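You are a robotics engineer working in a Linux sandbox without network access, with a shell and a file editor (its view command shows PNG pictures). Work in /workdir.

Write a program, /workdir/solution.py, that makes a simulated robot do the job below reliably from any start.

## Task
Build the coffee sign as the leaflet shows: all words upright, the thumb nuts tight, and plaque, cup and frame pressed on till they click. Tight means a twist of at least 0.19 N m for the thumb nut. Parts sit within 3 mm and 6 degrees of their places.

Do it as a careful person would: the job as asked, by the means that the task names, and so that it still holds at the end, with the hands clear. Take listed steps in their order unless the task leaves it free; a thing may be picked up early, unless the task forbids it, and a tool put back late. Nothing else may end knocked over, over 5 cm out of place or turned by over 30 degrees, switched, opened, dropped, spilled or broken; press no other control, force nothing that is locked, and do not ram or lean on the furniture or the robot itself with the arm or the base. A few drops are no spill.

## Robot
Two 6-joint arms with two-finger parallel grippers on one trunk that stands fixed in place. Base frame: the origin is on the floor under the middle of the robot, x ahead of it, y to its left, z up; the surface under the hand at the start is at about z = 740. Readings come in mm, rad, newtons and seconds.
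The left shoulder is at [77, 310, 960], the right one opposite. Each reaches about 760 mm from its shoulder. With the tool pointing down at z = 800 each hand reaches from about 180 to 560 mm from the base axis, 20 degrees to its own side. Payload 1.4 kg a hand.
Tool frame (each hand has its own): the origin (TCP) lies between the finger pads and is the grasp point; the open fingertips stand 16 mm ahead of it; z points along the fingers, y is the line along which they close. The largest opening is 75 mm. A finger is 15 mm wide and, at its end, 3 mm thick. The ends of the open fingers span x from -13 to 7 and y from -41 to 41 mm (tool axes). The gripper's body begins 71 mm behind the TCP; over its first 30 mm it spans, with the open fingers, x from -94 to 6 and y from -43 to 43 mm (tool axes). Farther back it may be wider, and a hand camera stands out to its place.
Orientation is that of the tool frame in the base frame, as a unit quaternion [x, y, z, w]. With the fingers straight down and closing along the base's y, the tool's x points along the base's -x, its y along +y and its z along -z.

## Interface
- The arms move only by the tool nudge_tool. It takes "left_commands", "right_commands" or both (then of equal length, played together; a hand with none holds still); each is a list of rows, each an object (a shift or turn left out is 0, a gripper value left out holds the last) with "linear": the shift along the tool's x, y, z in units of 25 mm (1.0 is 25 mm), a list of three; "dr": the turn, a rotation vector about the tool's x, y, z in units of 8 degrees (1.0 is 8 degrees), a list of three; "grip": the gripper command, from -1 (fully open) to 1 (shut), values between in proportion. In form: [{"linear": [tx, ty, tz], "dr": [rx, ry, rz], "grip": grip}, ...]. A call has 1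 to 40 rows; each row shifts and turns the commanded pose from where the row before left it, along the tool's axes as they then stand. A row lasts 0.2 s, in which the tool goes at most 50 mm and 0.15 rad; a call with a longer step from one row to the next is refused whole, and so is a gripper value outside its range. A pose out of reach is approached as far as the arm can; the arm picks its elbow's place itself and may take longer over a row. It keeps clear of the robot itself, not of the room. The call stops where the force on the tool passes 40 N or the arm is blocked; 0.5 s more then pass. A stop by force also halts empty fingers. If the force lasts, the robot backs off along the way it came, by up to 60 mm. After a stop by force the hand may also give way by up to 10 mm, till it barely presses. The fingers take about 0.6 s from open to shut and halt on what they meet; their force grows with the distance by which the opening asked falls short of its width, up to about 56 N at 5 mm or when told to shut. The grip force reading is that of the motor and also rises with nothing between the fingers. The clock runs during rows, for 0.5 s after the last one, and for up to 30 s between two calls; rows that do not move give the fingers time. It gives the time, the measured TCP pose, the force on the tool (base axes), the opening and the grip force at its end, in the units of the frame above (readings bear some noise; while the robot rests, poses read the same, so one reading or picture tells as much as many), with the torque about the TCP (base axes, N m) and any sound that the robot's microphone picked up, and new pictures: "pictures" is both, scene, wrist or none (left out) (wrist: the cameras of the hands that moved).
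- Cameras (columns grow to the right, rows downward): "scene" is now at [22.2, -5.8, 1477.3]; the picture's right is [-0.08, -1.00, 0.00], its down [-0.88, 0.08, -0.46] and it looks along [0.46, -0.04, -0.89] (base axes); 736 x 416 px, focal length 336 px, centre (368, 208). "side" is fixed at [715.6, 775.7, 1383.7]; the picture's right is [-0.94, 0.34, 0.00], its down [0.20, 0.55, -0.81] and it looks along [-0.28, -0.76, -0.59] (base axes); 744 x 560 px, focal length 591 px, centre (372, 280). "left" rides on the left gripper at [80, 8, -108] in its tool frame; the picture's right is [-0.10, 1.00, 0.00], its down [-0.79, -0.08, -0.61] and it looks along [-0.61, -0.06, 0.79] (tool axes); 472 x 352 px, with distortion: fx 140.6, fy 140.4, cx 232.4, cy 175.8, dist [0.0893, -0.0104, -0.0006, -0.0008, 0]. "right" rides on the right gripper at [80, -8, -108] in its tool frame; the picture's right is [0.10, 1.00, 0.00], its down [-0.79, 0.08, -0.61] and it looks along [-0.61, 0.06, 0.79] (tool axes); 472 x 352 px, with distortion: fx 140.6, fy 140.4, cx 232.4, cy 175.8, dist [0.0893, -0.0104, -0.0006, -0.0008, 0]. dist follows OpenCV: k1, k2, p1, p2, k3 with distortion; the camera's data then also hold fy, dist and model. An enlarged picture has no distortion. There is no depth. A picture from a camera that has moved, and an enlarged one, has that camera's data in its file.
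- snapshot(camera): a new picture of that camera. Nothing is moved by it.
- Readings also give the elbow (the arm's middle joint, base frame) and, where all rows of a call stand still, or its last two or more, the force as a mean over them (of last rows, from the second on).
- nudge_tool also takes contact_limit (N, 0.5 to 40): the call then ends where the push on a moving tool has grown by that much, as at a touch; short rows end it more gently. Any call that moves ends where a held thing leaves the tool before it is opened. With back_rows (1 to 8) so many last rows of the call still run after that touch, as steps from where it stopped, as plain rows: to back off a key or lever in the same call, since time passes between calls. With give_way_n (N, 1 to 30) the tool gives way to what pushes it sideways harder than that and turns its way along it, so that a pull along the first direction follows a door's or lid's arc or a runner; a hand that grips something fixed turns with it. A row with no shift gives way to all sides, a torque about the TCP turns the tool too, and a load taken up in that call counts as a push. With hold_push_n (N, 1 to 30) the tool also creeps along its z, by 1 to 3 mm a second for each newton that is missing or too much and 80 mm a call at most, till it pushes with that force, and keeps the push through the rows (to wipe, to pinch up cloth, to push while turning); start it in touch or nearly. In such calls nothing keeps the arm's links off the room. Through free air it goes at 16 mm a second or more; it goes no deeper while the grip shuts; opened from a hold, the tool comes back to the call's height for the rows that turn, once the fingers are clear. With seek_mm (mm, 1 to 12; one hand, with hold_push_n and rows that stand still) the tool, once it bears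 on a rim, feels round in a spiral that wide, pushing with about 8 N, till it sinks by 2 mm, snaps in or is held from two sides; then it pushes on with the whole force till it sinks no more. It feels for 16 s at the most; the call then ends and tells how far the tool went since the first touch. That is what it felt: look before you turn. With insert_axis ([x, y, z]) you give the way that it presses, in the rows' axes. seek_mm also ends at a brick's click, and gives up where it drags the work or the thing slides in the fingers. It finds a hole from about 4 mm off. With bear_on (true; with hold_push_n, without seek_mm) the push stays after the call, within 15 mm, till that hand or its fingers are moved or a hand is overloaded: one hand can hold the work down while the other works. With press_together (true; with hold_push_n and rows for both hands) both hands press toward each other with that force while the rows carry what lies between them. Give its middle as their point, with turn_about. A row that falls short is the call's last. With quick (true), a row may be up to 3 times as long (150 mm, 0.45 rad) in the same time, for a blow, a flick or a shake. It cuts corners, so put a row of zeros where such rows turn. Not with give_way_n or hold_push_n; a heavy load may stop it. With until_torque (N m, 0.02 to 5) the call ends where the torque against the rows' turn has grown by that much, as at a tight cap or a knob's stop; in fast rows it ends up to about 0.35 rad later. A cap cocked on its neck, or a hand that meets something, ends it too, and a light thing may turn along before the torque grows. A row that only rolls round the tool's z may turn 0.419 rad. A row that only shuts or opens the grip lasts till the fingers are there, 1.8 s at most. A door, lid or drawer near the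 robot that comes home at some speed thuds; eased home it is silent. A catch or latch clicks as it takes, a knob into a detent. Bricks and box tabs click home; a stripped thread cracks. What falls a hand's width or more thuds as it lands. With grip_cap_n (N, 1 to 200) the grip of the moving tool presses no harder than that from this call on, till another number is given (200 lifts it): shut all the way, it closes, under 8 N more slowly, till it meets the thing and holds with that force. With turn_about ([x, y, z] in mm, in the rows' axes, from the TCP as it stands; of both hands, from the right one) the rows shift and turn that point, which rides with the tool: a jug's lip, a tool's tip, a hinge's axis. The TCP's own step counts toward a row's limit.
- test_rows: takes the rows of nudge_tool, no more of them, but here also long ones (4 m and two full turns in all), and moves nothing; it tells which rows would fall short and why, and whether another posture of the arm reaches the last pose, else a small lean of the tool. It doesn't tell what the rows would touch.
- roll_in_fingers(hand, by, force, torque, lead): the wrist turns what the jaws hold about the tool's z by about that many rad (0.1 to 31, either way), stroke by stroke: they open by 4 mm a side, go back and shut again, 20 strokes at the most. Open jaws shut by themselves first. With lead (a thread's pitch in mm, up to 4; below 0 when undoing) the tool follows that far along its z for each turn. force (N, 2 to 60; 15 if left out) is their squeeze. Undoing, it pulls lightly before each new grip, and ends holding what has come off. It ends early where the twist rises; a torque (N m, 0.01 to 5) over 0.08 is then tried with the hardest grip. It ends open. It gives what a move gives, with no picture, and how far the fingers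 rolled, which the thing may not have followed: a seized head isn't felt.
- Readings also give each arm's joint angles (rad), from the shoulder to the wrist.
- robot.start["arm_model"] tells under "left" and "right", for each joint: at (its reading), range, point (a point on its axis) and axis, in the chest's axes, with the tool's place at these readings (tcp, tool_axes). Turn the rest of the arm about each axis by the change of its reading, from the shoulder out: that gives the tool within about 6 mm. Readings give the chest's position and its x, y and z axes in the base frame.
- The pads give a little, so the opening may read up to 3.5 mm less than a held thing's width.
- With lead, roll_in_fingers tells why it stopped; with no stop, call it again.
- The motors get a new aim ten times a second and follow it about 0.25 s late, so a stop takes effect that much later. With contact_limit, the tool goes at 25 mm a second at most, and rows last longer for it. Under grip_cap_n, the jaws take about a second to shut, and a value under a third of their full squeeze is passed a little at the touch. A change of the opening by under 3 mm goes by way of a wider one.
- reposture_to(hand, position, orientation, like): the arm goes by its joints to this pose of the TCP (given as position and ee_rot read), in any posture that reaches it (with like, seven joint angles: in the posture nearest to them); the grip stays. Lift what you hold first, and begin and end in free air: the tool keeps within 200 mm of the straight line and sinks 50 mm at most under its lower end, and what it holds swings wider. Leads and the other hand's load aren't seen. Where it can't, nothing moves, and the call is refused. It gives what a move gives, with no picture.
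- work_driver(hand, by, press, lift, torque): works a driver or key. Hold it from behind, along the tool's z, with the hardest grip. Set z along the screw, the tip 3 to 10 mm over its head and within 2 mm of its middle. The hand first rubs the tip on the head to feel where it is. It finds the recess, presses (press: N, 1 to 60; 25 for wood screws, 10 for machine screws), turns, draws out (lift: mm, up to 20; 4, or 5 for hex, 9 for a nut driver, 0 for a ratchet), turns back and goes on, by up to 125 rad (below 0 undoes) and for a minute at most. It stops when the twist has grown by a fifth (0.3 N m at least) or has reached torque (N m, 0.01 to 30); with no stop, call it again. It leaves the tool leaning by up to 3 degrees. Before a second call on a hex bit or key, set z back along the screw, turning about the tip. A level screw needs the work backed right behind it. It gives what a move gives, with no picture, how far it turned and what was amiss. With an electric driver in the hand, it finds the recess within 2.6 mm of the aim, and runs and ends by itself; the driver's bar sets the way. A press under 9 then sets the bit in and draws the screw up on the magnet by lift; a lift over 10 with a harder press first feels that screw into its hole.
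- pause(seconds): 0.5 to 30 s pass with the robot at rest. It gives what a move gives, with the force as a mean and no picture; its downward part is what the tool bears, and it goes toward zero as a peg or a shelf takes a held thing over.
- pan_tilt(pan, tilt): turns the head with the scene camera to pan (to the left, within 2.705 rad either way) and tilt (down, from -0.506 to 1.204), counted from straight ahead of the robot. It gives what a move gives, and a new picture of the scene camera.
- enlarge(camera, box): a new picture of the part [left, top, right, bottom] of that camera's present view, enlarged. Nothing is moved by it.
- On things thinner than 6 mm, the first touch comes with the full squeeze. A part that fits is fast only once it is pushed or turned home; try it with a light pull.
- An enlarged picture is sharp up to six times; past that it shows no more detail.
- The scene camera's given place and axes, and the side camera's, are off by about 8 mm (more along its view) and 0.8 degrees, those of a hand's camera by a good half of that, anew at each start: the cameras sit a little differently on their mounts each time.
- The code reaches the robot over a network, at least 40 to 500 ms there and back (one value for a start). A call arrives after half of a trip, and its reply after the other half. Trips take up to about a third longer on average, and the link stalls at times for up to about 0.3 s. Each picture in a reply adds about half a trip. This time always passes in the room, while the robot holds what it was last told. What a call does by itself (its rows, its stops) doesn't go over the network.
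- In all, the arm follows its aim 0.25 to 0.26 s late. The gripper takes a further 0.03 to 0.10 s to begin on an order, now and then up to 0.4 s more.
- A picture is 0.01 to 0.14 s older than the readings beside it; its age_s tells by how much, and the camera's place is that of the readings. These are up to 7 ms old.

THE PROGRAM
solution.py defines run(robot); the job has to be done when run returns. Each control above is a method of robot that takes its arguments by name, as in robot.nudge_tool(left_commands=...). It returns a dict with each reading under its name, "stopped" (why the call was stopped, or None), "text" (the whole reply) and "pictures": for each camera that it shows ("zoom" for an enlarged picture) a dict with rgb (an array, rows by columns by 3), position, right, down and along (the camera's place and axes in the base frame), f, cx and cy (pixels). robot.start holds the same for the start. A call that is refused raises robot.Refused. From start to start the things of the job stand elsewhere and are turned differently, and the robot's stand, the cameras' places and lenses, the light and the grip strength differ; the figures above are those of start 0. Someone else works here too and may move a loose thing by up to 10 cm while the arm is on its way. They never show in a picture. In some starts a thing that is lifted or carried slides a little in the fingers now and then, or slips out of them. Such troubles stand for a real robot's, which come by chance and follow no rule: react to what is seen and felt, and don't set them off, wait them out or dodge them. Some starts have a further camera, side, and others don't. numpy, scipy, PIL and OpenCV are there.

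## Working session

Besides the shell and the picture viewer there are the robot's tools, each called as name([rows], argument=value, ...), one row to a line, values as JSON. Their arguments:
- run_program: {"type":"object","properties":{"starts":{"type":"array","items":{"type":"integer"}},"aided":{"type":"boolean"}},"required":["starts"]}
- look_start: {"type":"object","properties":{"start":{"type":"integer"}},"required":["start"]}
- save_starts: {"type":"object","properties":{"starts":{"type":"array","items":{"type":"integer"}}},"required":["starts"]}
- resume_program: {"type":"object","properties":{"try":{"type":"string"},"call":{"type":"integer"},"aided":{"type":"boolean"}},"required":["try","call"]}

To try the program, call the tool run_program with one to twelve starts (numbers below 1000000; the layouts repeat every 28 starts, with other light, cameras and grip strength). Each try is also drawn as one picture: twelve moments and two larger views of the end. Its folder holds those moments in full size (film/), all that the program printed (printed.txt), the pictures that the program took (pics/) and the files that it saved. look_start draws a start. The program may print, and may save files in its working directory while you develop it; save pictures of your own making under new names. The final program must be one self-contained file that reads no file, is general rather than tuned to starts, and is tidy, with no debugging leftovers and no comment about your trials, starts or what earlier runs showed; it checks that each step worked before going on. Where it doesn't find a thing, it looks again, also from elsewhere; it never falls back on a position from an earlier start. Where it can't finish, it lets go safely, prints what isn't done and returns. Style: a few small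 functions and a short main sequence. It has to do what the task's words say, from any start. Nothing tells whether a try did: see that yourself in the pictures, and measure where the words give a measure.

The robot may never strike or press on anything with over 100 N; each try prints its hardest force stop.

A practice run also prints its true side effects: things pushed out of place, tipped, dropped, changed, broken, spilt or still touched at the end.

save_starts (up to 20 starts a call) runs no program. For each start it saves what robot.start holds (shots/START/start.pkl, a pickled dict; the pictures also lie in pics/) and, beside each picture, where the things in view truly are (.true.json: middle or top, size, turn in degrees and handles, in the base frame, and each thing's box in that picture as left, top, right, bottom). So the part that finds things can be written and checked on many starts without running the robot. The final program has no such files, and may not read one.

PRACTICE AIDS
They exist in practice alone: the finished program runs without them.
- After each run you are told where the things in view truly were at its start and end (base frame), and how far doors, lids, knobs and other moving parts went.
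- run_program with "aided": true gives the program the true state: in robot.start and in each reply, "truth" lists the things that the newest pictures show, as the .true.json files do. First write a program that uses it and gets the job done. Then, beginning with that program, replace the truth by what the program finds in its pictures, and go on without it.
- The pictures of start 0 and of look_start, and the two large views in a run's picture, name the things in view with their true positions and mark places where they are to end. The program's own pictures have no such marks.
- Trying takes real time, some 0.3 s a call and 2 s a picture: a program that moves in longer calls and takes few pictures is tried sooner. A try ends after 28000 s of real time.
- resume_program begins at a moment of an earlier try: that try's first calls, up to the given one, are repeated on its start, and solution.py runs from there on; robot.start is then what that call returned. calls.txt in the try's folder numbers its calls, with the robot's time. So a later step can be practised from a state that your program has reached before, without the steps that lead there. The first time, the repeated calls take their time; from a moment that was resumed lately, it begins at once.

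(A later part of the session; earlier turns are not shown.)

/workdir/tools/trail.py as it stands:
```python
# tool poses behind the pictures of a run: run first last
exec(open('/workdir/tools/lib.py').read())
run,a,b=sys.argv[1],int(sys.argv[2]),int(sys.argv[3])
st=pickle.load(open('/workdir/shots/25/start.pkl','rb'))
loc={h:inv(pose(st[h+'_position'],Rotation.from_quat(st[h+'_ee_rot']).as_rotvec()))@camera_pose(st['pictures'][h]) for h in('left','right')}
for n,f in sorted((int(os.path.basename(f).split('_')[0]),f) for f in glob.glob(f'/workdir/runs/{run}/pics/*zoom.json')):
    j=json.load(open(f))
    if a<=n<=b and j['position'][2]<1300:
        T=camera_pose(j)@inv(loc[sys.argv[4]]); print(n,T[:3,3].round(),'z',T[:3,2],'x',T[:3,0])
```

View /tmp/m.png

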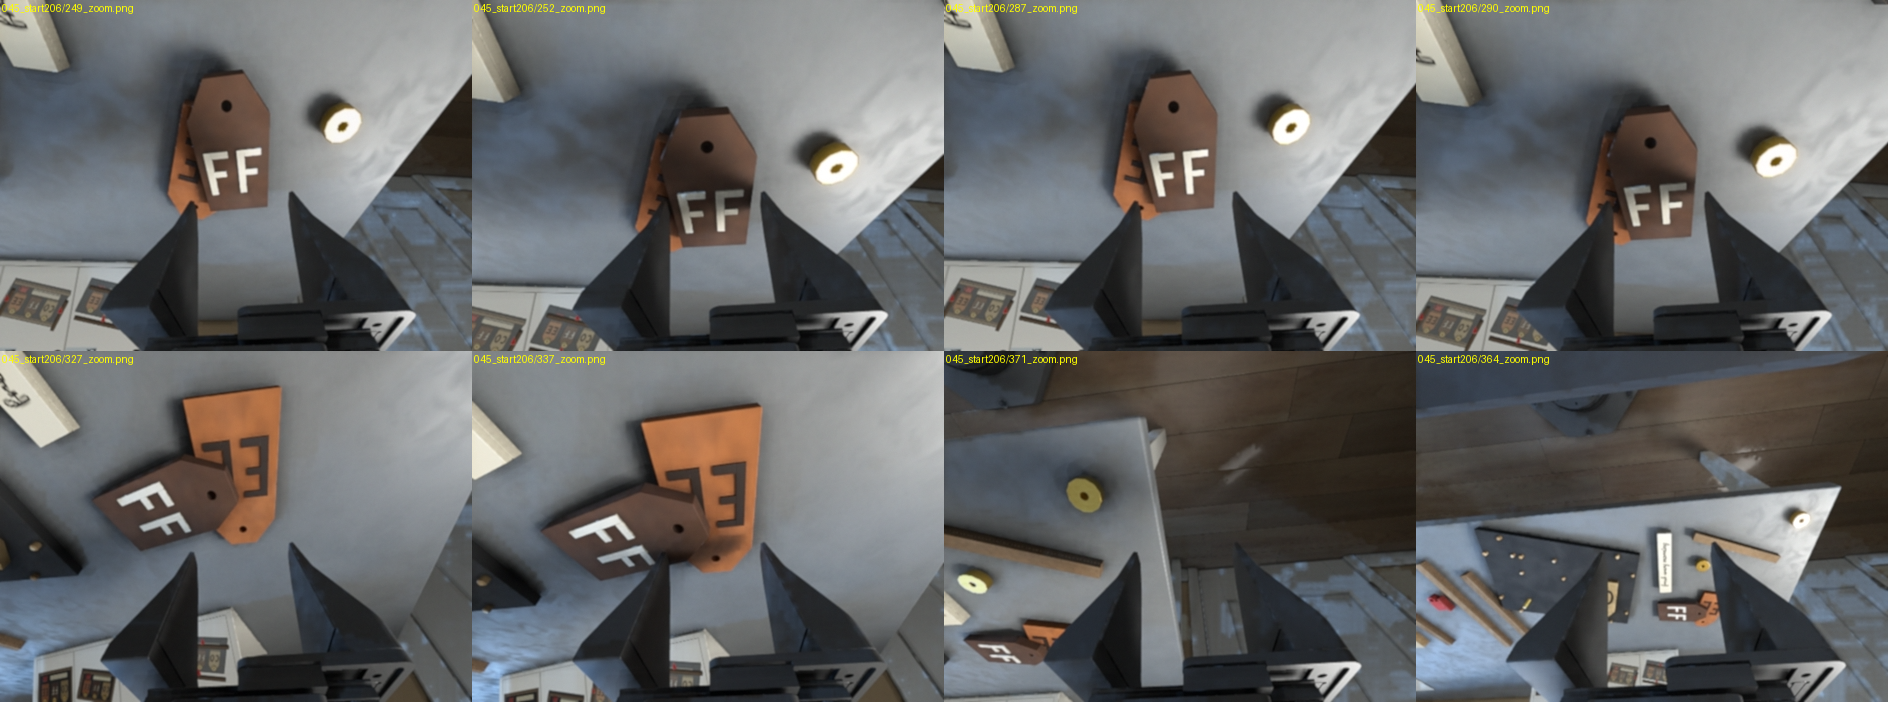

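View /tmp/a.png

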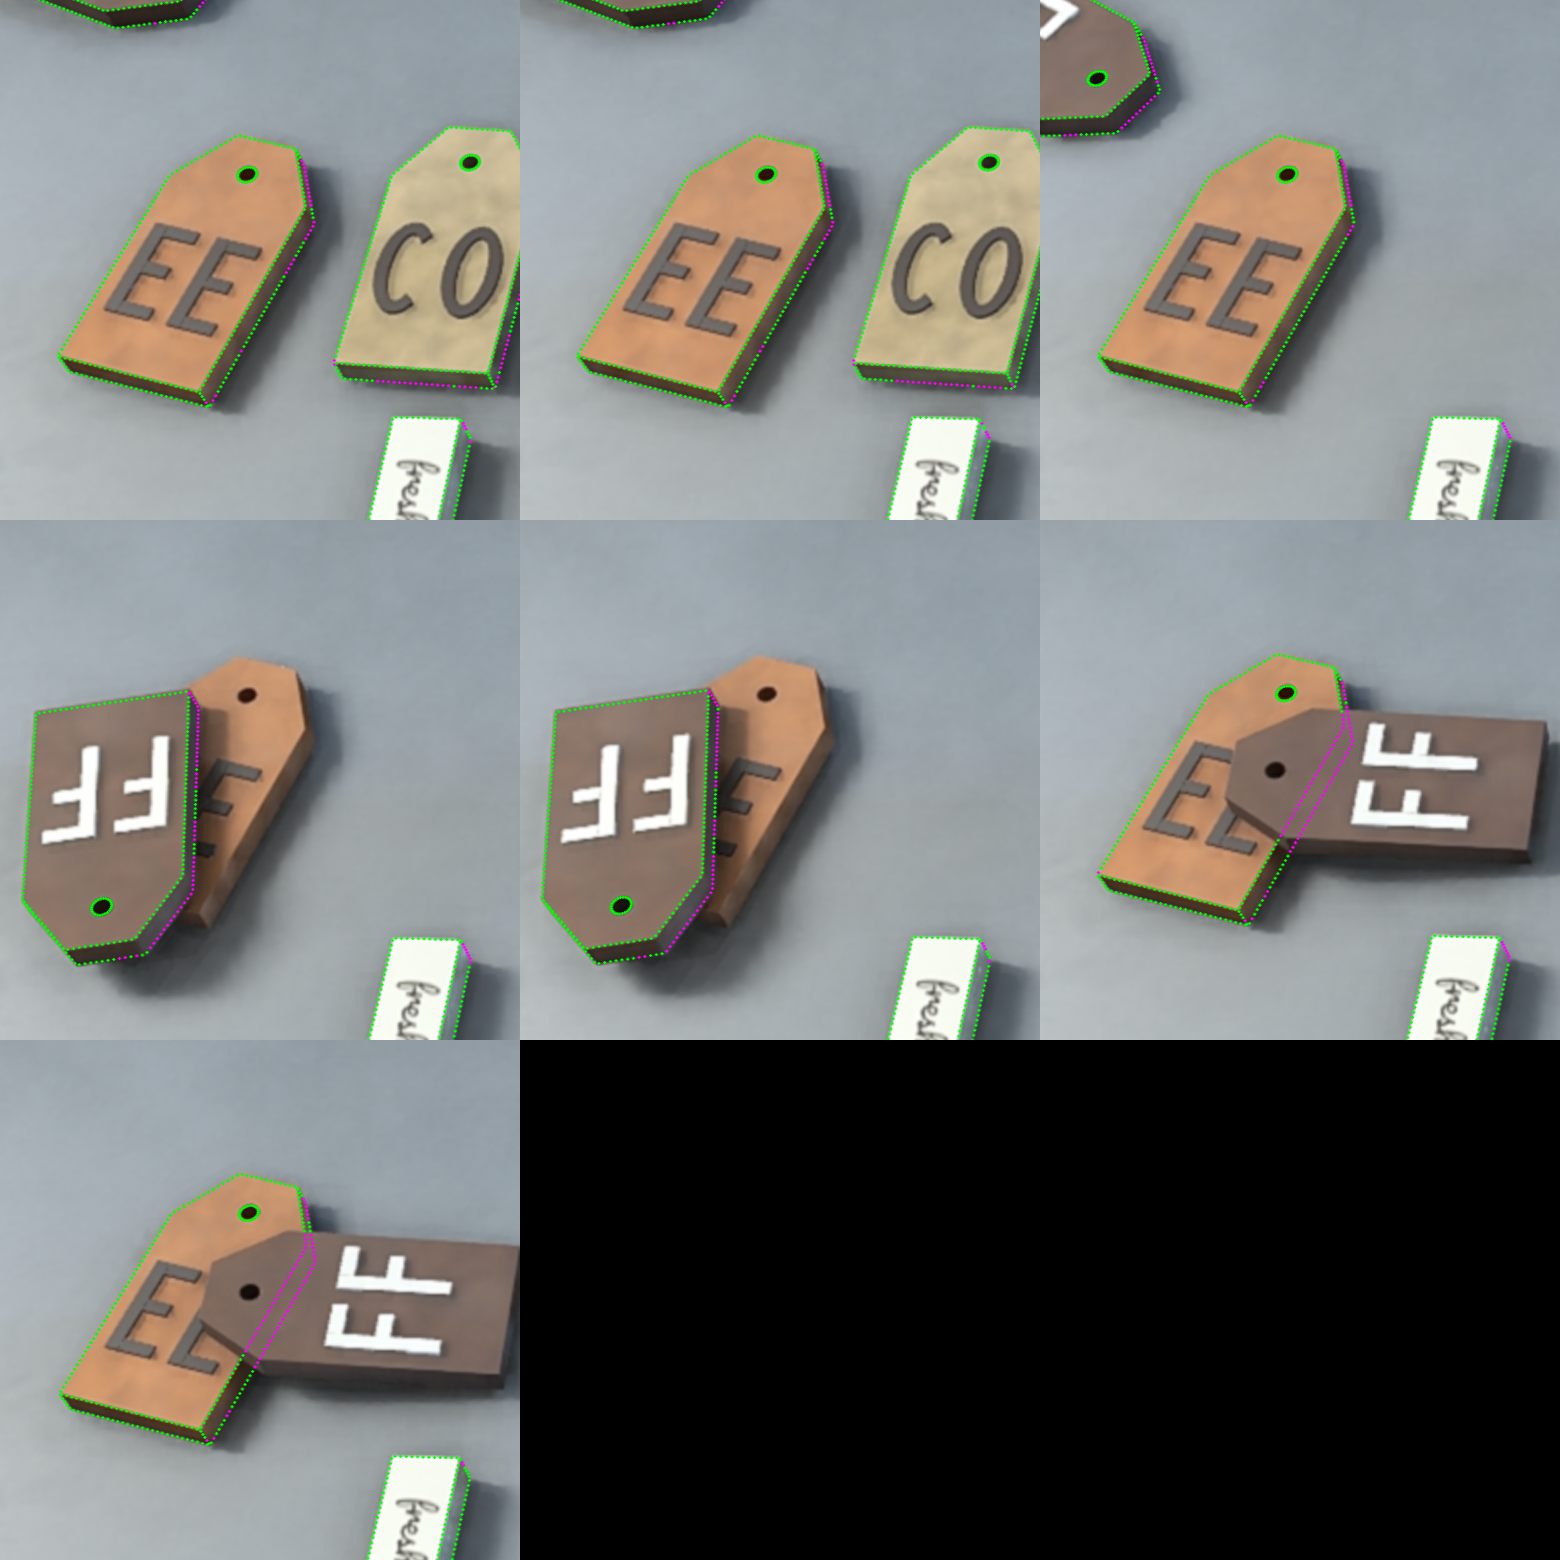

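```bash
cd /workdir && cmp solution.py bak/final_045.py && echo same && wc -l solution.py && awk 'length>120' solution.py | wc -l && grep -nE "DEV|note\(|open\(|imwrite|pickle|truth|start [0-9]|trial" solution.py | head -20; ls -d */045_* 2>/dev/null | head -20
```

```text
same
1698 solution.py
0
854:        trials = [(*self.verify(form, guess @ flat(0, 0, yaw * DEG, 0), known, riders), allowance)
856:        return max(((quality + allowance, body) for quality, body, allowance in trials), key=lambda pair: pair[0])
1037:        priors, trials = {body: body.local for body in free | doubts}, []
1044:            trials.append((sum(qualities) - 0.025 * len(trials), fit, {body: body.local for body in priors}))
1047:        _, fit, poses = max(trials, key=lambda trial: trial[0])
1060:        given, trials = arm.camera.local, []
1065:            trials.append((sum(map(fit.support, arm.tips)), arm.camera.local))
1066:        arm.camera.local = max(trials, key=lambda trial: trial[0])[1]
runs/045_start200
runs/045_start201
runs/045_start202
runs/045_start203
runs/045_start204
runs/045_start205
runs/045_start206
runs/045_start207
runs/045_start208
runs/045_start209
runs/045_start210
runs/045_start221
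```

```bash
cd /workdir && d=$(ls -d */045_start204* | head -1); echo $d; ls $d | head; cat $d/printed.txt | tail -40; sed -n 690,755p $d/calls.txt | cut -c1-220
```

```text
runs/045_start204
calls.txt
film
film.png
pics
printed.txt
solution.py
Mishap: the EE tag slipped out of the fingers.
Mishap: the EE tag is not where it should be.
Mishap: something lies under the cup.
The sign is built.
690 1704.0 s nudge_tool
691 1707.8 s nudge_tool
692 1708.1 s enlarge
693 1711.8 s nudge_tool
694 1714.8 s nudge_tool
695 1716.1 s nudge_tool
696 1719.7 s nudge_tool
697 1720.6 s nudge_tool
698 1721.6 s nudge_tool
699 1722.7 s nudge_tool
700 1723.7 s nudge_tool
701 1724.7 s nudge_tool
702 1725.7 s nudge_tool
703 1726.6 s nudge_tool
704 1727.8 s nudge_tool
705 1729.2 s nudge_tool
706 1737.0 s nudge_tool
707 1742.3 s nudge_tool
708 1743.5 s nudge_tool
709 1743.8 s enlarge
710 1747.3 s nudge_tool
711 1750.2 s nudge_tool
712 1753.2 s nudge_tool
713 1753.5 s enlarge
714 1756.0 s nudge_tool
715 1757.2 s nudge_tool
716 1759.2 s nudge_tool
717 1764.7 s nudge_tool
718 1764.9 s enlarge
719 1769.1 s nudge_tool
720 1770.5 s nudge_tool
721 1772.5 s nudge_tool
722 1774.8 s nudge_tool
723 1777.0 s nudge_tool
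724 1780.2 s nudge_tool
725 1783.4 s nudge_tool
726 1784.8 s nudge_tool
727 1786.2 s nudge_tool
728 1787.4 s nudge_tool
729 1790.0 s nudge_tool
730 1795.7 s nudge_tool
731 1797.0 s pan_tilt
732 1797.4 s enlarge
733 1797.8 s enlarge
734 1798.3 s enlarge
735 1798.7 s enlarge
736 1799.1 s enlarge
737 1799.5 s enlarge
738 1810.3 s nudge_tool
739 1810.6 s enlarge
740 1814.0 s nudge_tool
741 1817.0 s nudge_tool
742 1818.4 s nudge_tool
743 1819.8 s nudge_tool
744 1821.0 s nudge_tool
745 1822.2 s nudge_tool
746 1824.0 s nudge_tool
747 1829.6 s nudge_tool
748 1831.1 s pan_tilt
749 1831.5 s enlarge
750 1831.9 s enlarge
751 1832.3 s enlarge
752 1832.8 s enlarge
753 1833.4 s enlarge
754 1833.8 s enlarge
755 1845.4 s nudge_tool
```

```bash
cd /workdir && ls runs/045_start204/pics | grep png | awk -F_ '$1+0>=735 && $1+0<=815' | tr '\n' ' '; echo; python3 tools/trail.py 045_start204 735 815 left; python3 tools/trail.py 045_start204 735 815 right
```

```text
736_zoom.png 744_zoom.png 752_zoom.png 769_zoom.png 773_zoom.png 778_zoom.png 792_scene.png 793_zoom.png 794_zoom.png 795_zoom.png 796_zoom.png 797_zoom.png 798_zoom.png 800_zoom.png 809_scene.png 810_zoom.png 811_zoom.png 812_zoom.png 813_zoom.png 814_zoom.png 815_zoom.png 
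736 [475. -36. 792.] z [ 0.45  0.16 -0.88] x [-0.82 -0.31 -0.48]
744 [476. -35. 791.] z [ 0.45  0.17 -0.87] x [-0.82 -0.31 -0.49]
752 [475. -36. 792.] z [ 0.46  0.16 -0.88] x [-0.82 -0.3  -0.48]
769 [ 342. -327.  807.] z [-0.06  0.02 -1.  ] x [-0.28 -0.96 -0.01]
773 [ 345. -327.  774.] z [-0.06  0.02 -1.  ] x [-0.29 -0.96 -0.  ]
778 [ 367. -287.  811.] z [-0.05  0.02 -1.  ] x [-0.17  0.99  0.03]
800 [ 353. -285.  808.] z [-0.11 -0.39 -0.91] x [ 0.19 -0.91  0.37]
736 [476. -36. 792.] z [ 0.45  0.16 -0.88] x [-0.87 -0.12 -0.47]
744 [476. -35. 790.] z [ 0.45  0.18 -0.87] x [-0.87 -0.12 -0.48]
752 [475. -36. 791.] z [ 0.45  0.16 -0.88] x [-0.87 -0.11 -0.47]
769 [ 342. -327.  806.] z [-0.06  0.02 -1.  ] x [-0.46 -0.89  0.01]
773 [ 345. -327.  773.] z [-0.06  0.02 -1.  ] x [-0.47 -0.88  0.01]
778 [ 367. -287.  810.] z [-0.05  0.02 -1.  ] x [0.03 1.   0.02]
800 [ 353. -285.  807.] z [-0.11 -0.39 -0.91] x [ 0.   -0.92  0.4 ]
```

```bash
cd /workdir && sed -n 1,420p solution.py
```

```text
"""Builds the coffee tag sign in the leaflet's order: tags, thumb nuts, cup, plaque and frame.

Everything is located by fitting the edges of simple solid models to enlarged pictures; the same fits correct the
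soft arms' readings. Each part is lined up over its pins by the hand's camera, and is checked by sight, by its click
or by the twist that it takes. The main sequence is at the end of the file.

Lengths are in mm, angles in rad, poses are 4 x 4 matrices.
"""
import contextlib
import itertools
import re

import cv2
import numpy as np
from scipy import linalg, ndimage, optimize
from scipy.spatial import ConvexHull, KDTree
from scipy.spatial.transform import Rotation

DEG = np.pi / 180
TABLE = 740.0


class Failure(Exception):
    """A step did not work."""


# ---------------------------------------------------------------- poses

def pose(shift=(0, 0, 0), turn=(0, 0, 0)):
    T = np.eye(4)
    T[:3, :3] = Rotation.from_rotvec(turn).as_matrix()
    T[:3, 3] = shift
    return T


def flat(x, y, yaw=0.0, z=TABLE):
    return pose((x, y, z), (0, 0, yaw))


def inv(T):
    return np.linalg.inv(T)


def twist(T):
    """A pose as six numbers: its shift and its rotation vector."""
    return np.r_[T[:3, 3], Rotation.from_matrix(T[:3, :3]).as_rotvec()]


def untwist(six):
    return pose(six[:3], six[3:])


def between(start, end, shift, turn):
    """Poses that lead straight from one to another in steps of at most this shift and turn."""
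    way = twist(inv(start) @ end)
    count = int(max(length(way[:3]) / shift, length(way[3:]) / turn)) + 1
    return [start @ untwist(way * (k + 1) / count) for k in range(count)]


def apply(T, points):
    return np.asarray(points, float) @ T[:3, :3].T + T[:3, 3]


def raised(T, height):
    return pose((0, 0, height)) @ T


def yaw_of(T):
    return np.arctan2(T[1, 0], T[0, 0])


def adjoint(T):
    """Takes a small motion from the axes of a pose to the axes that the pose is given in."""
    R = T[:3, :3]
    return np.block([[R, np.cross(T[:3, 3], R.T).T], [0 * R, R]])


def unit(v):
    return v / (np.linalg.norm(v, axis=-1, keepdims=True) + 1e-12)


def length(v):
    return np.linalg.norm(v, axis=-1)


# ---------------------------------------------------------------- solid models

WARM, DARK, LIGHT, PLAIN, FINGER = range(5)     # how a surface differs from what is seen behind it


def circle(x, y, radius, corners=16):
    angles = np.arange(corners) * 2 * np.pi / corners
    return np.c_[x + radius * np.cos(angles), y + radius * np.sin(angles)]


def rectangle(x0, x1, y0, y1):
    return np.array([(x0, y0), (x1, y0), (x1, y1), (x0, y1)], float)


def prism(outline, *heights):
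    return np.array([(x, y, z) for z in heights for x, y in outline], float)


def hull_edges(corners):
    """The edges of a convex solid: both ends and the normals of the two faces that meet there."""
    hull = ConvexHull(corners)
    for face, neighbours in enumerate(hull.neighbors):
        for k, other in enumerate(neighbours):
            normals = hull.equations[[face, other], :3]
            if face < other and normals[0] @ normals[1] < 0.9999:
                yield (*corners[np.delete(hull.simplices[face], k)], *normals[np.argsort(-normals[:, 2])])


def hole_edges(centre, radius, turn=(0, 0, 0)):
    """The edges round a hole that opens upward, or as it is turned."""
    mouth = pose(centre, turn)
    rim = apply(mouth, prism(circle(0, 0, radius, 24), 0))
    for a, b in zip(rim, np.roll(rim, 1, axis=0)):
        yield a, b, mouth[:3, 2], unit(centre - (a + b) / 2)


class Shape:
    """Convex solids, each given as (corners, shade), with round holes; keeps points along their edges."""

    def __init__(self, solids, holes=(), spacing=2.0):
        edges = [(edge, shade, k) for k, (corners, shade) in enumerate(solids) for edge in hull_edges(corners)]
        edges += [(edge, LIGHT, -1) for hole in holes for edge in hole_edges(*hole)]
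        rows = []
        for (a, b, upper, lower), shade, k in edges:
            count = max(1, round(length(b - a) / spacing))
            rows += [np.r_[a + (b - a) * (i + 0.5) / count, (b - a) / count, upper, lower, shade, k]
                     for i in range(count)]
        rows = np.array(rows)
        self.points, self.steps, self.upper, self.lower = np.split(rows[:, :12], 4, axis=1)
        self.shade, self.solid = rows[:, 12:].T.astype(int)
        self.solids = [corners for corners, _ in solids]
        self.faces = [np.unique(ConvexHull(corners).equations.round(5), axis=0) for corners in self.solids]
        self.corners = np.vstack(self.solids)
        self.outline = self.corners[ConvexHull(self.corners[:, :2]).vertices, :2]

    def hides(self, eye, points, margin):
        """Which points lie behind the shape, grown by the margin, as seen from the eye."""
        hidden = np.zeros(len(points), bool)
        rays = eye - points
        for corners, faces in zip(self.solids, self.faces):
            middle = corners.mean(0)
            near = np.flatnonzero(length(np.cross(middle - points, unit(rays)))
                                  < length(corners - middle).max() + 2 * abs(margin))
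            gap = points[near] @ faces[:, :3].T + faces[:, 3] - margin
            rate = rays[near] @ faces[:, :3].T + 1e-9
            enter = np.where(rate < 0, -gap / rate, 0).max(1, initial=0)
            leave = np.where(rate > 0, -gap / rate, 1).min(1, initial=1)
            hidden[near] |= enter < leave
        return hidden

    def edges_seen(self, eye):
        """The edge points that show from the eye, and whether each lies on the shape's outline."""
        rays = eye - self.points
        upper, lower = (rays * self.upper).sum(1) > 0, (rays * self.lower).sum(1) > 0
        sharp = (self.upper * self.lower).sum(1) < 0.5
        seen = np.flatnonzero((upper != lower) | (upper & sharp))
        beside = self.points[seen] + (0.7, 0.7, -0.15) * unit(self.upper[seen] + self.lower[seen])
        seen = seen[np.where(self.solid[seen] < 0, upper[seen], ~self.hides(eye, beside, -0.05))]
        return seen, (upper != lower)[seen]


# ---------------------------------------------------------------- the kit

BOARD_TOP, PEG_TOP, THREAD_TOP, STUD_TOP = 14.0, 21.5, 31.0, 37.0
TAG_THICK, THICK, NUT_WIDTH = 10.4, 13.6, 25.1
STUDS = [(x, 57.0) for x in (-78.0, 0, 78.0)]
TAG_PEGS = [(x, -20.0) for x, _ in STUDS]
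SNAP_PEGS = ([(sx * 100.0, sy * 92.7) for sx in (-1, 1) for sy in (-1, 1)]
             + [(sx * 132.7, sy * 55.0) for sx in (-1, 1) for sy in (-1, 1)]
             + [(-77.0, -62.0), (13.0, -62.0), (71.0, -60.0), (85.0, -60.0)])
TAG_HOLE = 38.0


def pin(x, y, top, radius, tip):
    return np.r_[prism(circle(x, y, radius), BOARD_TOP, top - 1.7), prism(circle(x, y, tip), top)], WARM


def nut_shape(quarters):
    """A thumb nut as it rests when rolled by some quarter turns about its x axis, along which it has two flats."""
    roll = np.array([quarters * np.pi / 2, 0, 0])
    rest = pose((0, 0, NUT_WIDTH / 2 if quarters % 2 else THICK / 2), roll) @ flat(0, 0, 15 * DEG, -THICK / 2)
    solids = [prism(circle(0, 0, 13, 12), 3.8, THICK), prism(circle(0, 0, 6.8), 0, 3.8)]
    holes = [(apply(rest, (0, 0, THICK)), 3.35, roll), (rest[:3, 3], 3.35, roll + (np.pi, 0, 0))]
    return Shape([(apply(rest, corners), LIGHT) for corners in solids[:1 + quarters]], holes[:1 + quarters], 1.5)


BOARD = Shape([(prism(rectangle(-140, 140, -100, 100), 0, BOARD_TOP), DARK)]
              + [pin(x, y, STUD_TOP, 3.0, 2.0) for x, y in STUDS]
              + [pin(x, y, BOARD_TOP + 5.5, 2.88, 1.4) for x, y in TAG_PEGS]
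              + [pin(x, y, PEG_TOP, 2.88, 1.4) for x, y in SNAP_PEGS], spacing=4.0)
TAG = Shape([(prism([(-28, -54), (28, -54), (28, 30), (12, 54), (-12, 54), (-28, 30)], 0, TAG_THICK), WARM)],
            holes=[((0, TAG_HOLE, TAG_THICK), 3.55)])
NUT, NUT_ON_RIM, NUT_UPSIDE_DOWN = (nut_shape(quarters) for quarters in range(3))
PLAQUE = Shape([(prism(rectangle(-68, 68, -12, 12), 0, THICK), LIGHT)])
CUP = Shape([(prism(rectangle(-14, 14, -11, 11), 0, THICK), WARM),
             (prism(rectangle(-19.4, 19.4, -15, -11), 0, THICK), WARM),
             (prism(circle(18.6, 2, 7.3, 24), 0, THICK), WARM)], holes=[((18.6, 2, THICK), 4.0)], spacing=1.5)
LONG_RAIL = Shape([(prism(rectangle(-140, 140, -7.45, 7.45), 0, 14), WARM)], spacing=2.5)
SHORT_RAIL = Shape([(prism(rectangle(-84.7, 84.7, -7.45, 7.45), 0, 14), WARM)], spacing=2.5)
RAIL_HOLES = {LONG_RAIL: (-100, 100), SHORT_RAIL: (-55, 55)}


def seats(x, y, yaws=(0,), z=BOARD_TOP):
    return np.array([flat(x, y, yaw * DEG, z) for yaw in yaws])


# The parts in the leaflet's order: name, shape, and the poses on the board that are right for it.
WORDS = dict(zip(("CO", "FF", "EE"), STUDS))
PARTS = [*((f"{word} tag", TAG, seats(x, y - TAG_HOLE)) for word, (x, y) in WORDS.items()),
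         *((f"{word} nut", NUT, seats(x, y, range(0, 360, 30), THREAD_TOP)) for word, (x, y) in WORDS.items()),
         ("cup", CUP, seats(78, -60)),
         ("plaque", PLAQUE, seats(-32, -62)),
         ("upper rail", LONG_RAIL, seats(0, 92.7, (0, 180))),
         ("lower rail", LONG_RAIL, seats(0, -92.7, (0, 180))),
         ("left rail", SHORT_RAIL, seats(-132.7, 0, (90, -90))),
         ("right rail", SHORT_RAIL, seats(132.7, 0, (90, -90)))]
PLAQUE_INK = [(23, 0.5), (-28, 3), (-8, -1), (3, -4.5), (-49, -5)]      # printed spots whose opposites are blank


# ---------------------------------------------------------------- fitting models to pictures

class Body:
    """Something with a pose, relative to its parent if it has one, and maybe with a shape."""

    def __init__(self, local, shape=None, parent=None, name=""):
        self.local, self.shape, self.parent, self.name = local, shape, parent, name

    @property
    def pose(self):
        return self.local if self.parent is None else self.parent.pose @ self.local

    def come_loose(self):
        self.local, self.parent = self.pose, None

    def rides_on(self, other):
        return self is other or (self.parent is not None and self.parent.rides_on(other))


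def restore_poses(poses):
    for body, local in poses.items():
        body.local = local


def camera_pose(picture):
    T = np.eye(4)
    T[:3, :3] = Rotation.from_matrix(np.c_[picture["right"], picture["down"], picture["along"]]).as_matrix()
    T[:3, 3] = picture["position"]
    return T


def sample(image, pixels):
    """The image's values at a two-dimensional array of pixel positions."""
    return cv2.remap(image, pixels.astype(np.float32), None, cv2.INTER_LINEAR, borderMode=cv2.BORDER_REPLICATE)


class View:
    """An undistorted picture together with the body of the camera that took it."""

    def __init__(self, picture, camera):
        self.camera, self.f, self.screens = camera, picture["f"], []
        self.centre = np.array([picture["cx"], picture["cy"]]) - 0.5
        self.image = cv2.GaussianBlur(np.float32(picture["rgb"]), (0, 0), 0.7)
        self.size = np.array(self.image.shape[1::-1])

    def project(self, points):
        p = apply(inv(self.camera.pose), points)
        return self.f * p[..., :2] / np.maximum(p[..., 2:], 1e-3) + self.centre

    def contains(self, pixels, border=4):
        return ((pixels > border) & (pixels < self.size - 1 - border)).all(-1)


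def warmth(colour):
    return np.log((colour[..., 0] + 12) / (colour[..., 2] + 12))


def lightness(colour):
    return np.log(colour.mean(-1) + 12)


class Trace:
    """A body's visible edge points in one view, each with the picture's edges that lie across it."""

    def __init__(self, view, body, others):
        self.view, self.body = view, body
        shape, T, eye = body.shape, body.pose, view.camera.pose[:3, 3]
        seen, outer = shape.edges_seen(apply(inv(T), eye))
        points = apply(T, shape.points[seen])
        keep = view.contains(view.project(points))
        for other in others:
            if other is not body and keep.any():
                back = inv(other.pose)
                keep[keep] = ~other.shape.hides(apply(back, eye), apply(back, points[keep] + (0, 0, 0.6)), 0.4)
        seen, outer, points = seen[keep], outer[keep], points[keep]
        self.seen, self.pixels = seen, view.project(points)
        along = view.project(points + shape.steps[seen] @ T[:3, :3].T) - self.pixels
        self.span = np.minimum(length(along), 8)
        outward = np.where(outer[:, None] & (shape.solid[seen, None] >= 0),
                           shape.lower[seen] + shape.upper[seen], shape.lower[seen])
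        outward = view.project(points + 0.1 * outward @ T[:3, :3].T) - self.pixels
        self.across = unit(along) @ np.array([[0, 1], [-1, 0]])
        self.across *= np.where((self.across * outward).sum(1) < 0, -1, 1)[:, None]
        self.span *= np.where(shape.shade[seen] == DARK, np.where(shape.points[seen, 2] < 1, 0.1, 0.5), 1)
        self.span *= outer | (shape.shade[seen] != FINGER)
        self.shade = np.where(outer | (shape.solid[seen] < 0), shape.shade[seen], PLAIN)

    def find_edges(self, reach):
        """Sets offsets and merits: where the strongest few edges cross each point's normal, and how good they are."""
        steps = np.arange(-reach, reach + 1.0)
        line = self.pixels[:, None] + steps[:, None] * self.across[:, None]
        side = (self.across @ np.array([[0, 1.2], [-1.2, 0]]))[:, None]
        colour = sum(sample(self.view.image, line + k * side) for k in (-1, 0, 1)) / 3
        slope = length(np.gradient(colour, axis=1))
        inner, outer = np.roll(colour, 2, axis=1), np.roll(colour, -2, axis=1)
        warmer, lighter = warmth(inner) - warmth(outer), lightness(inner) - lightness(outer)
        if (self.shade == WARM).any():
            usual = np.median(warmth(colour[self.shade == WARM, reach - 3]))
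            warmer = np.minimum(warmer, warmth(inner) - usual + 0.25)
        cue = np.choose(self.shade[:, None],
                        [warmer / 0.08, 0.7 - lighter, np.maximum(lighter, warmer) / 0.08, 0.7 + lighter, 1])
        contrast = (slope - np.minimum(np.roll(slope, 3, axis=1), np.roll(slope, -3, axis=1))) / (length(colour) + 40)
        merit = contrast ** 2 / (contrast ** 2 + 0.03 ** 2) * np.clip(cue, 0.15, 1)
        merit *= (slope == ndimage.maximum_filter1d(slope, 5, axis=1)) & (abs(steps) < reach - 1)
        before, after = np.roll(slope, 1, axis=1), np.roll(slope, -1, axis=1)
        fine = np.clip(0.5 * (after - before) / np.maximum(2 * slope - before - after, 1e-6), -0.5, 0.5)
        best = np.argsort(-merit, axis=1)[:, :5]
        self.offsets = np.take_along_axis(steps + fine, best, axis=1)
        self.merits = np.take_along_axis(merit, best, axis=1)

    def points(self):
        return apply(self.body.pose, self.body.shape.points[self.seen])

    def match(self, blur):
        """For each point the distance to its likeliest edge (px), and the belief that it has one."""
        moved = ((self.view.project(self.points()) - self.pixels) * self.across).sum(1)
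        gaps = self.offsets - moved[:, None]
        odds = self.merits * np.exp(-0.5 * (gaps / blur) ** 2)
        best = np.arange(len(gaps)), odds.argmax(1)
        return gaps[best], odds[best] / (odds[best] + 0.15) * 1.15

    def slopes(self, mover, way):
        """How far each point goes along a way in the picture (px) for each of a body's six small motions."""
        sign = self.body.rides_on(mover) - self.view.camera.rides_on(mover)
        if not sign:
            return np.zeros((len(way), 6))
        camera, points = self.view.camera.pose, self.points()
        p = apply(inv(camera), points)
        pull = np.c_[way, -(way * p[:, :2]).sum(1) / p[:, 2]] * self.view.f / p[:, 2:]
        pull = pull @ camera[:3, :3].T @ mover.pose[:3, :3]
        return sign * np.c_[pull, np.cross(apply(inv(mover.pose), points), pull)]


def traces_of(views, bodies, screens):
    traces = [Trace(view, body, [*bodies, *screens, *view.screens]) for view in views for body in bodies]
    return [trace for trace in traces if len(trace.seen)]


def search(view, bodies, mover, doubt, screens=()):
    """Coarse alignment: tries many poses of one body and keeps that whose outlines part the colours best."""
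    traces = [t for t in traces_of([view], bodies, screens) if t.body.rides_on(mover) != view.camera.rides_on(mover)]
    if not traces:
        return
    pixels, across, shade, span = (np.concatenate([getattr(t, key) for t in traces])
                                   for key in ("pixels", "across", "shade", "span"))
    flow = np.stack([np.vstack([t.slopes(mover, way + 0 * t.pixels) for t in traces]) for way in np.eye(2)], 1)
    random, root = np.random.default_rng(0), np.linalg.cholesky(doubt)
    odds = span * (shade != PLAIN) + 1e-6
    some = random.choice(len(odds), 250, p=odds / odds.sum())
    fields = np.dstack([warmth(view.image), lightness(view.image)])
    tries = random.normal(size=(4000, 6)) * 1.3
    for blur in (8, 8, 5, 5, 3, 3, 2, 1.5):
        soft = cv2.GaussianBlur(fields, (0, 0), blur)
        moved = pixels[some] + np.einsum("pak,tk->tpa", flow[some] @ root, tries, optimize=True)
        steps = sample(soft, moved - blur * across[some]) - sample(soft, moved + blur * across[some])
        steps = np.tanh((steps * np.float32([(8, 0), (0, -4), (6, 4), (0, 0), (0, 4)])[shade[some]]).sum(2))
        scores = np.where(shade[some] == FINGER, abs(steps), steps).mean(1) - 0.004 * (tries ** 2).sum(1)
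        best = tries[np.argsort(-scores)[:60]]
        parents, plus, minus = best[random.integers(len(best), size=(3, 1200))]
        tries = np.r_[best, parents + (plus - minus) * random.uniform(0, 0.7, (1200, 1))]
    mover.local = mover.local @ untwist(root @ best[0])


class Fit:
    """Moves the free bodies till the models' edges lie on the pictures' edges.

    free gives each body that may move the covariance (in its own axes) of its present pose;
    screens only hide things; reach is how far off the edges may be at first (px).
    """

    def __init__(self, views, bodies, free, screens=(), reach=12):
        self.free = list(free)
        self.priors = [body.local.copy() for body in free]
        self.information = self.firmness = linalg.block_diag(*map(inv, free.values()))
        blur = reach / 2
        while True:
            self.traces = traces_of(views, bodies, screens)
            for trace in self.traces:
                trace.find_edges(int(2.5 * blur) + 4)
            for shrink in (1, 1, 0.8, 0.65, 0.5) if free else ():
                self.step(max(blur * shrink, 0.8))
            if blur <= 1.5:
                break
            blur = max(blur / 2.5, 1.0)

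    def step(self, blur):
        drift = np.concatenate([twist(inv(prior) @ body.local) for prior, body in zip(self.priors, self.free)])
        self.information, pull = self.firmness, -self.firmness @ drift
        for trace in self.traces:
            gaps, belief = trace.match(blur)
            slopes = np.hstack([trace.slopes(body, trace.across) for body in self.free])
            weighted = slopes.T * belief * trace.span / (8 * blur ** 2)
            self.information, pull = self.information + weighted @ slopes, pull + weighted @ gaps
        for body, six in zip(self.free, np.linalg.solve(self.information, pull).reshape(-1, 6)):
            body.local = body.local @ untwist(six)
```

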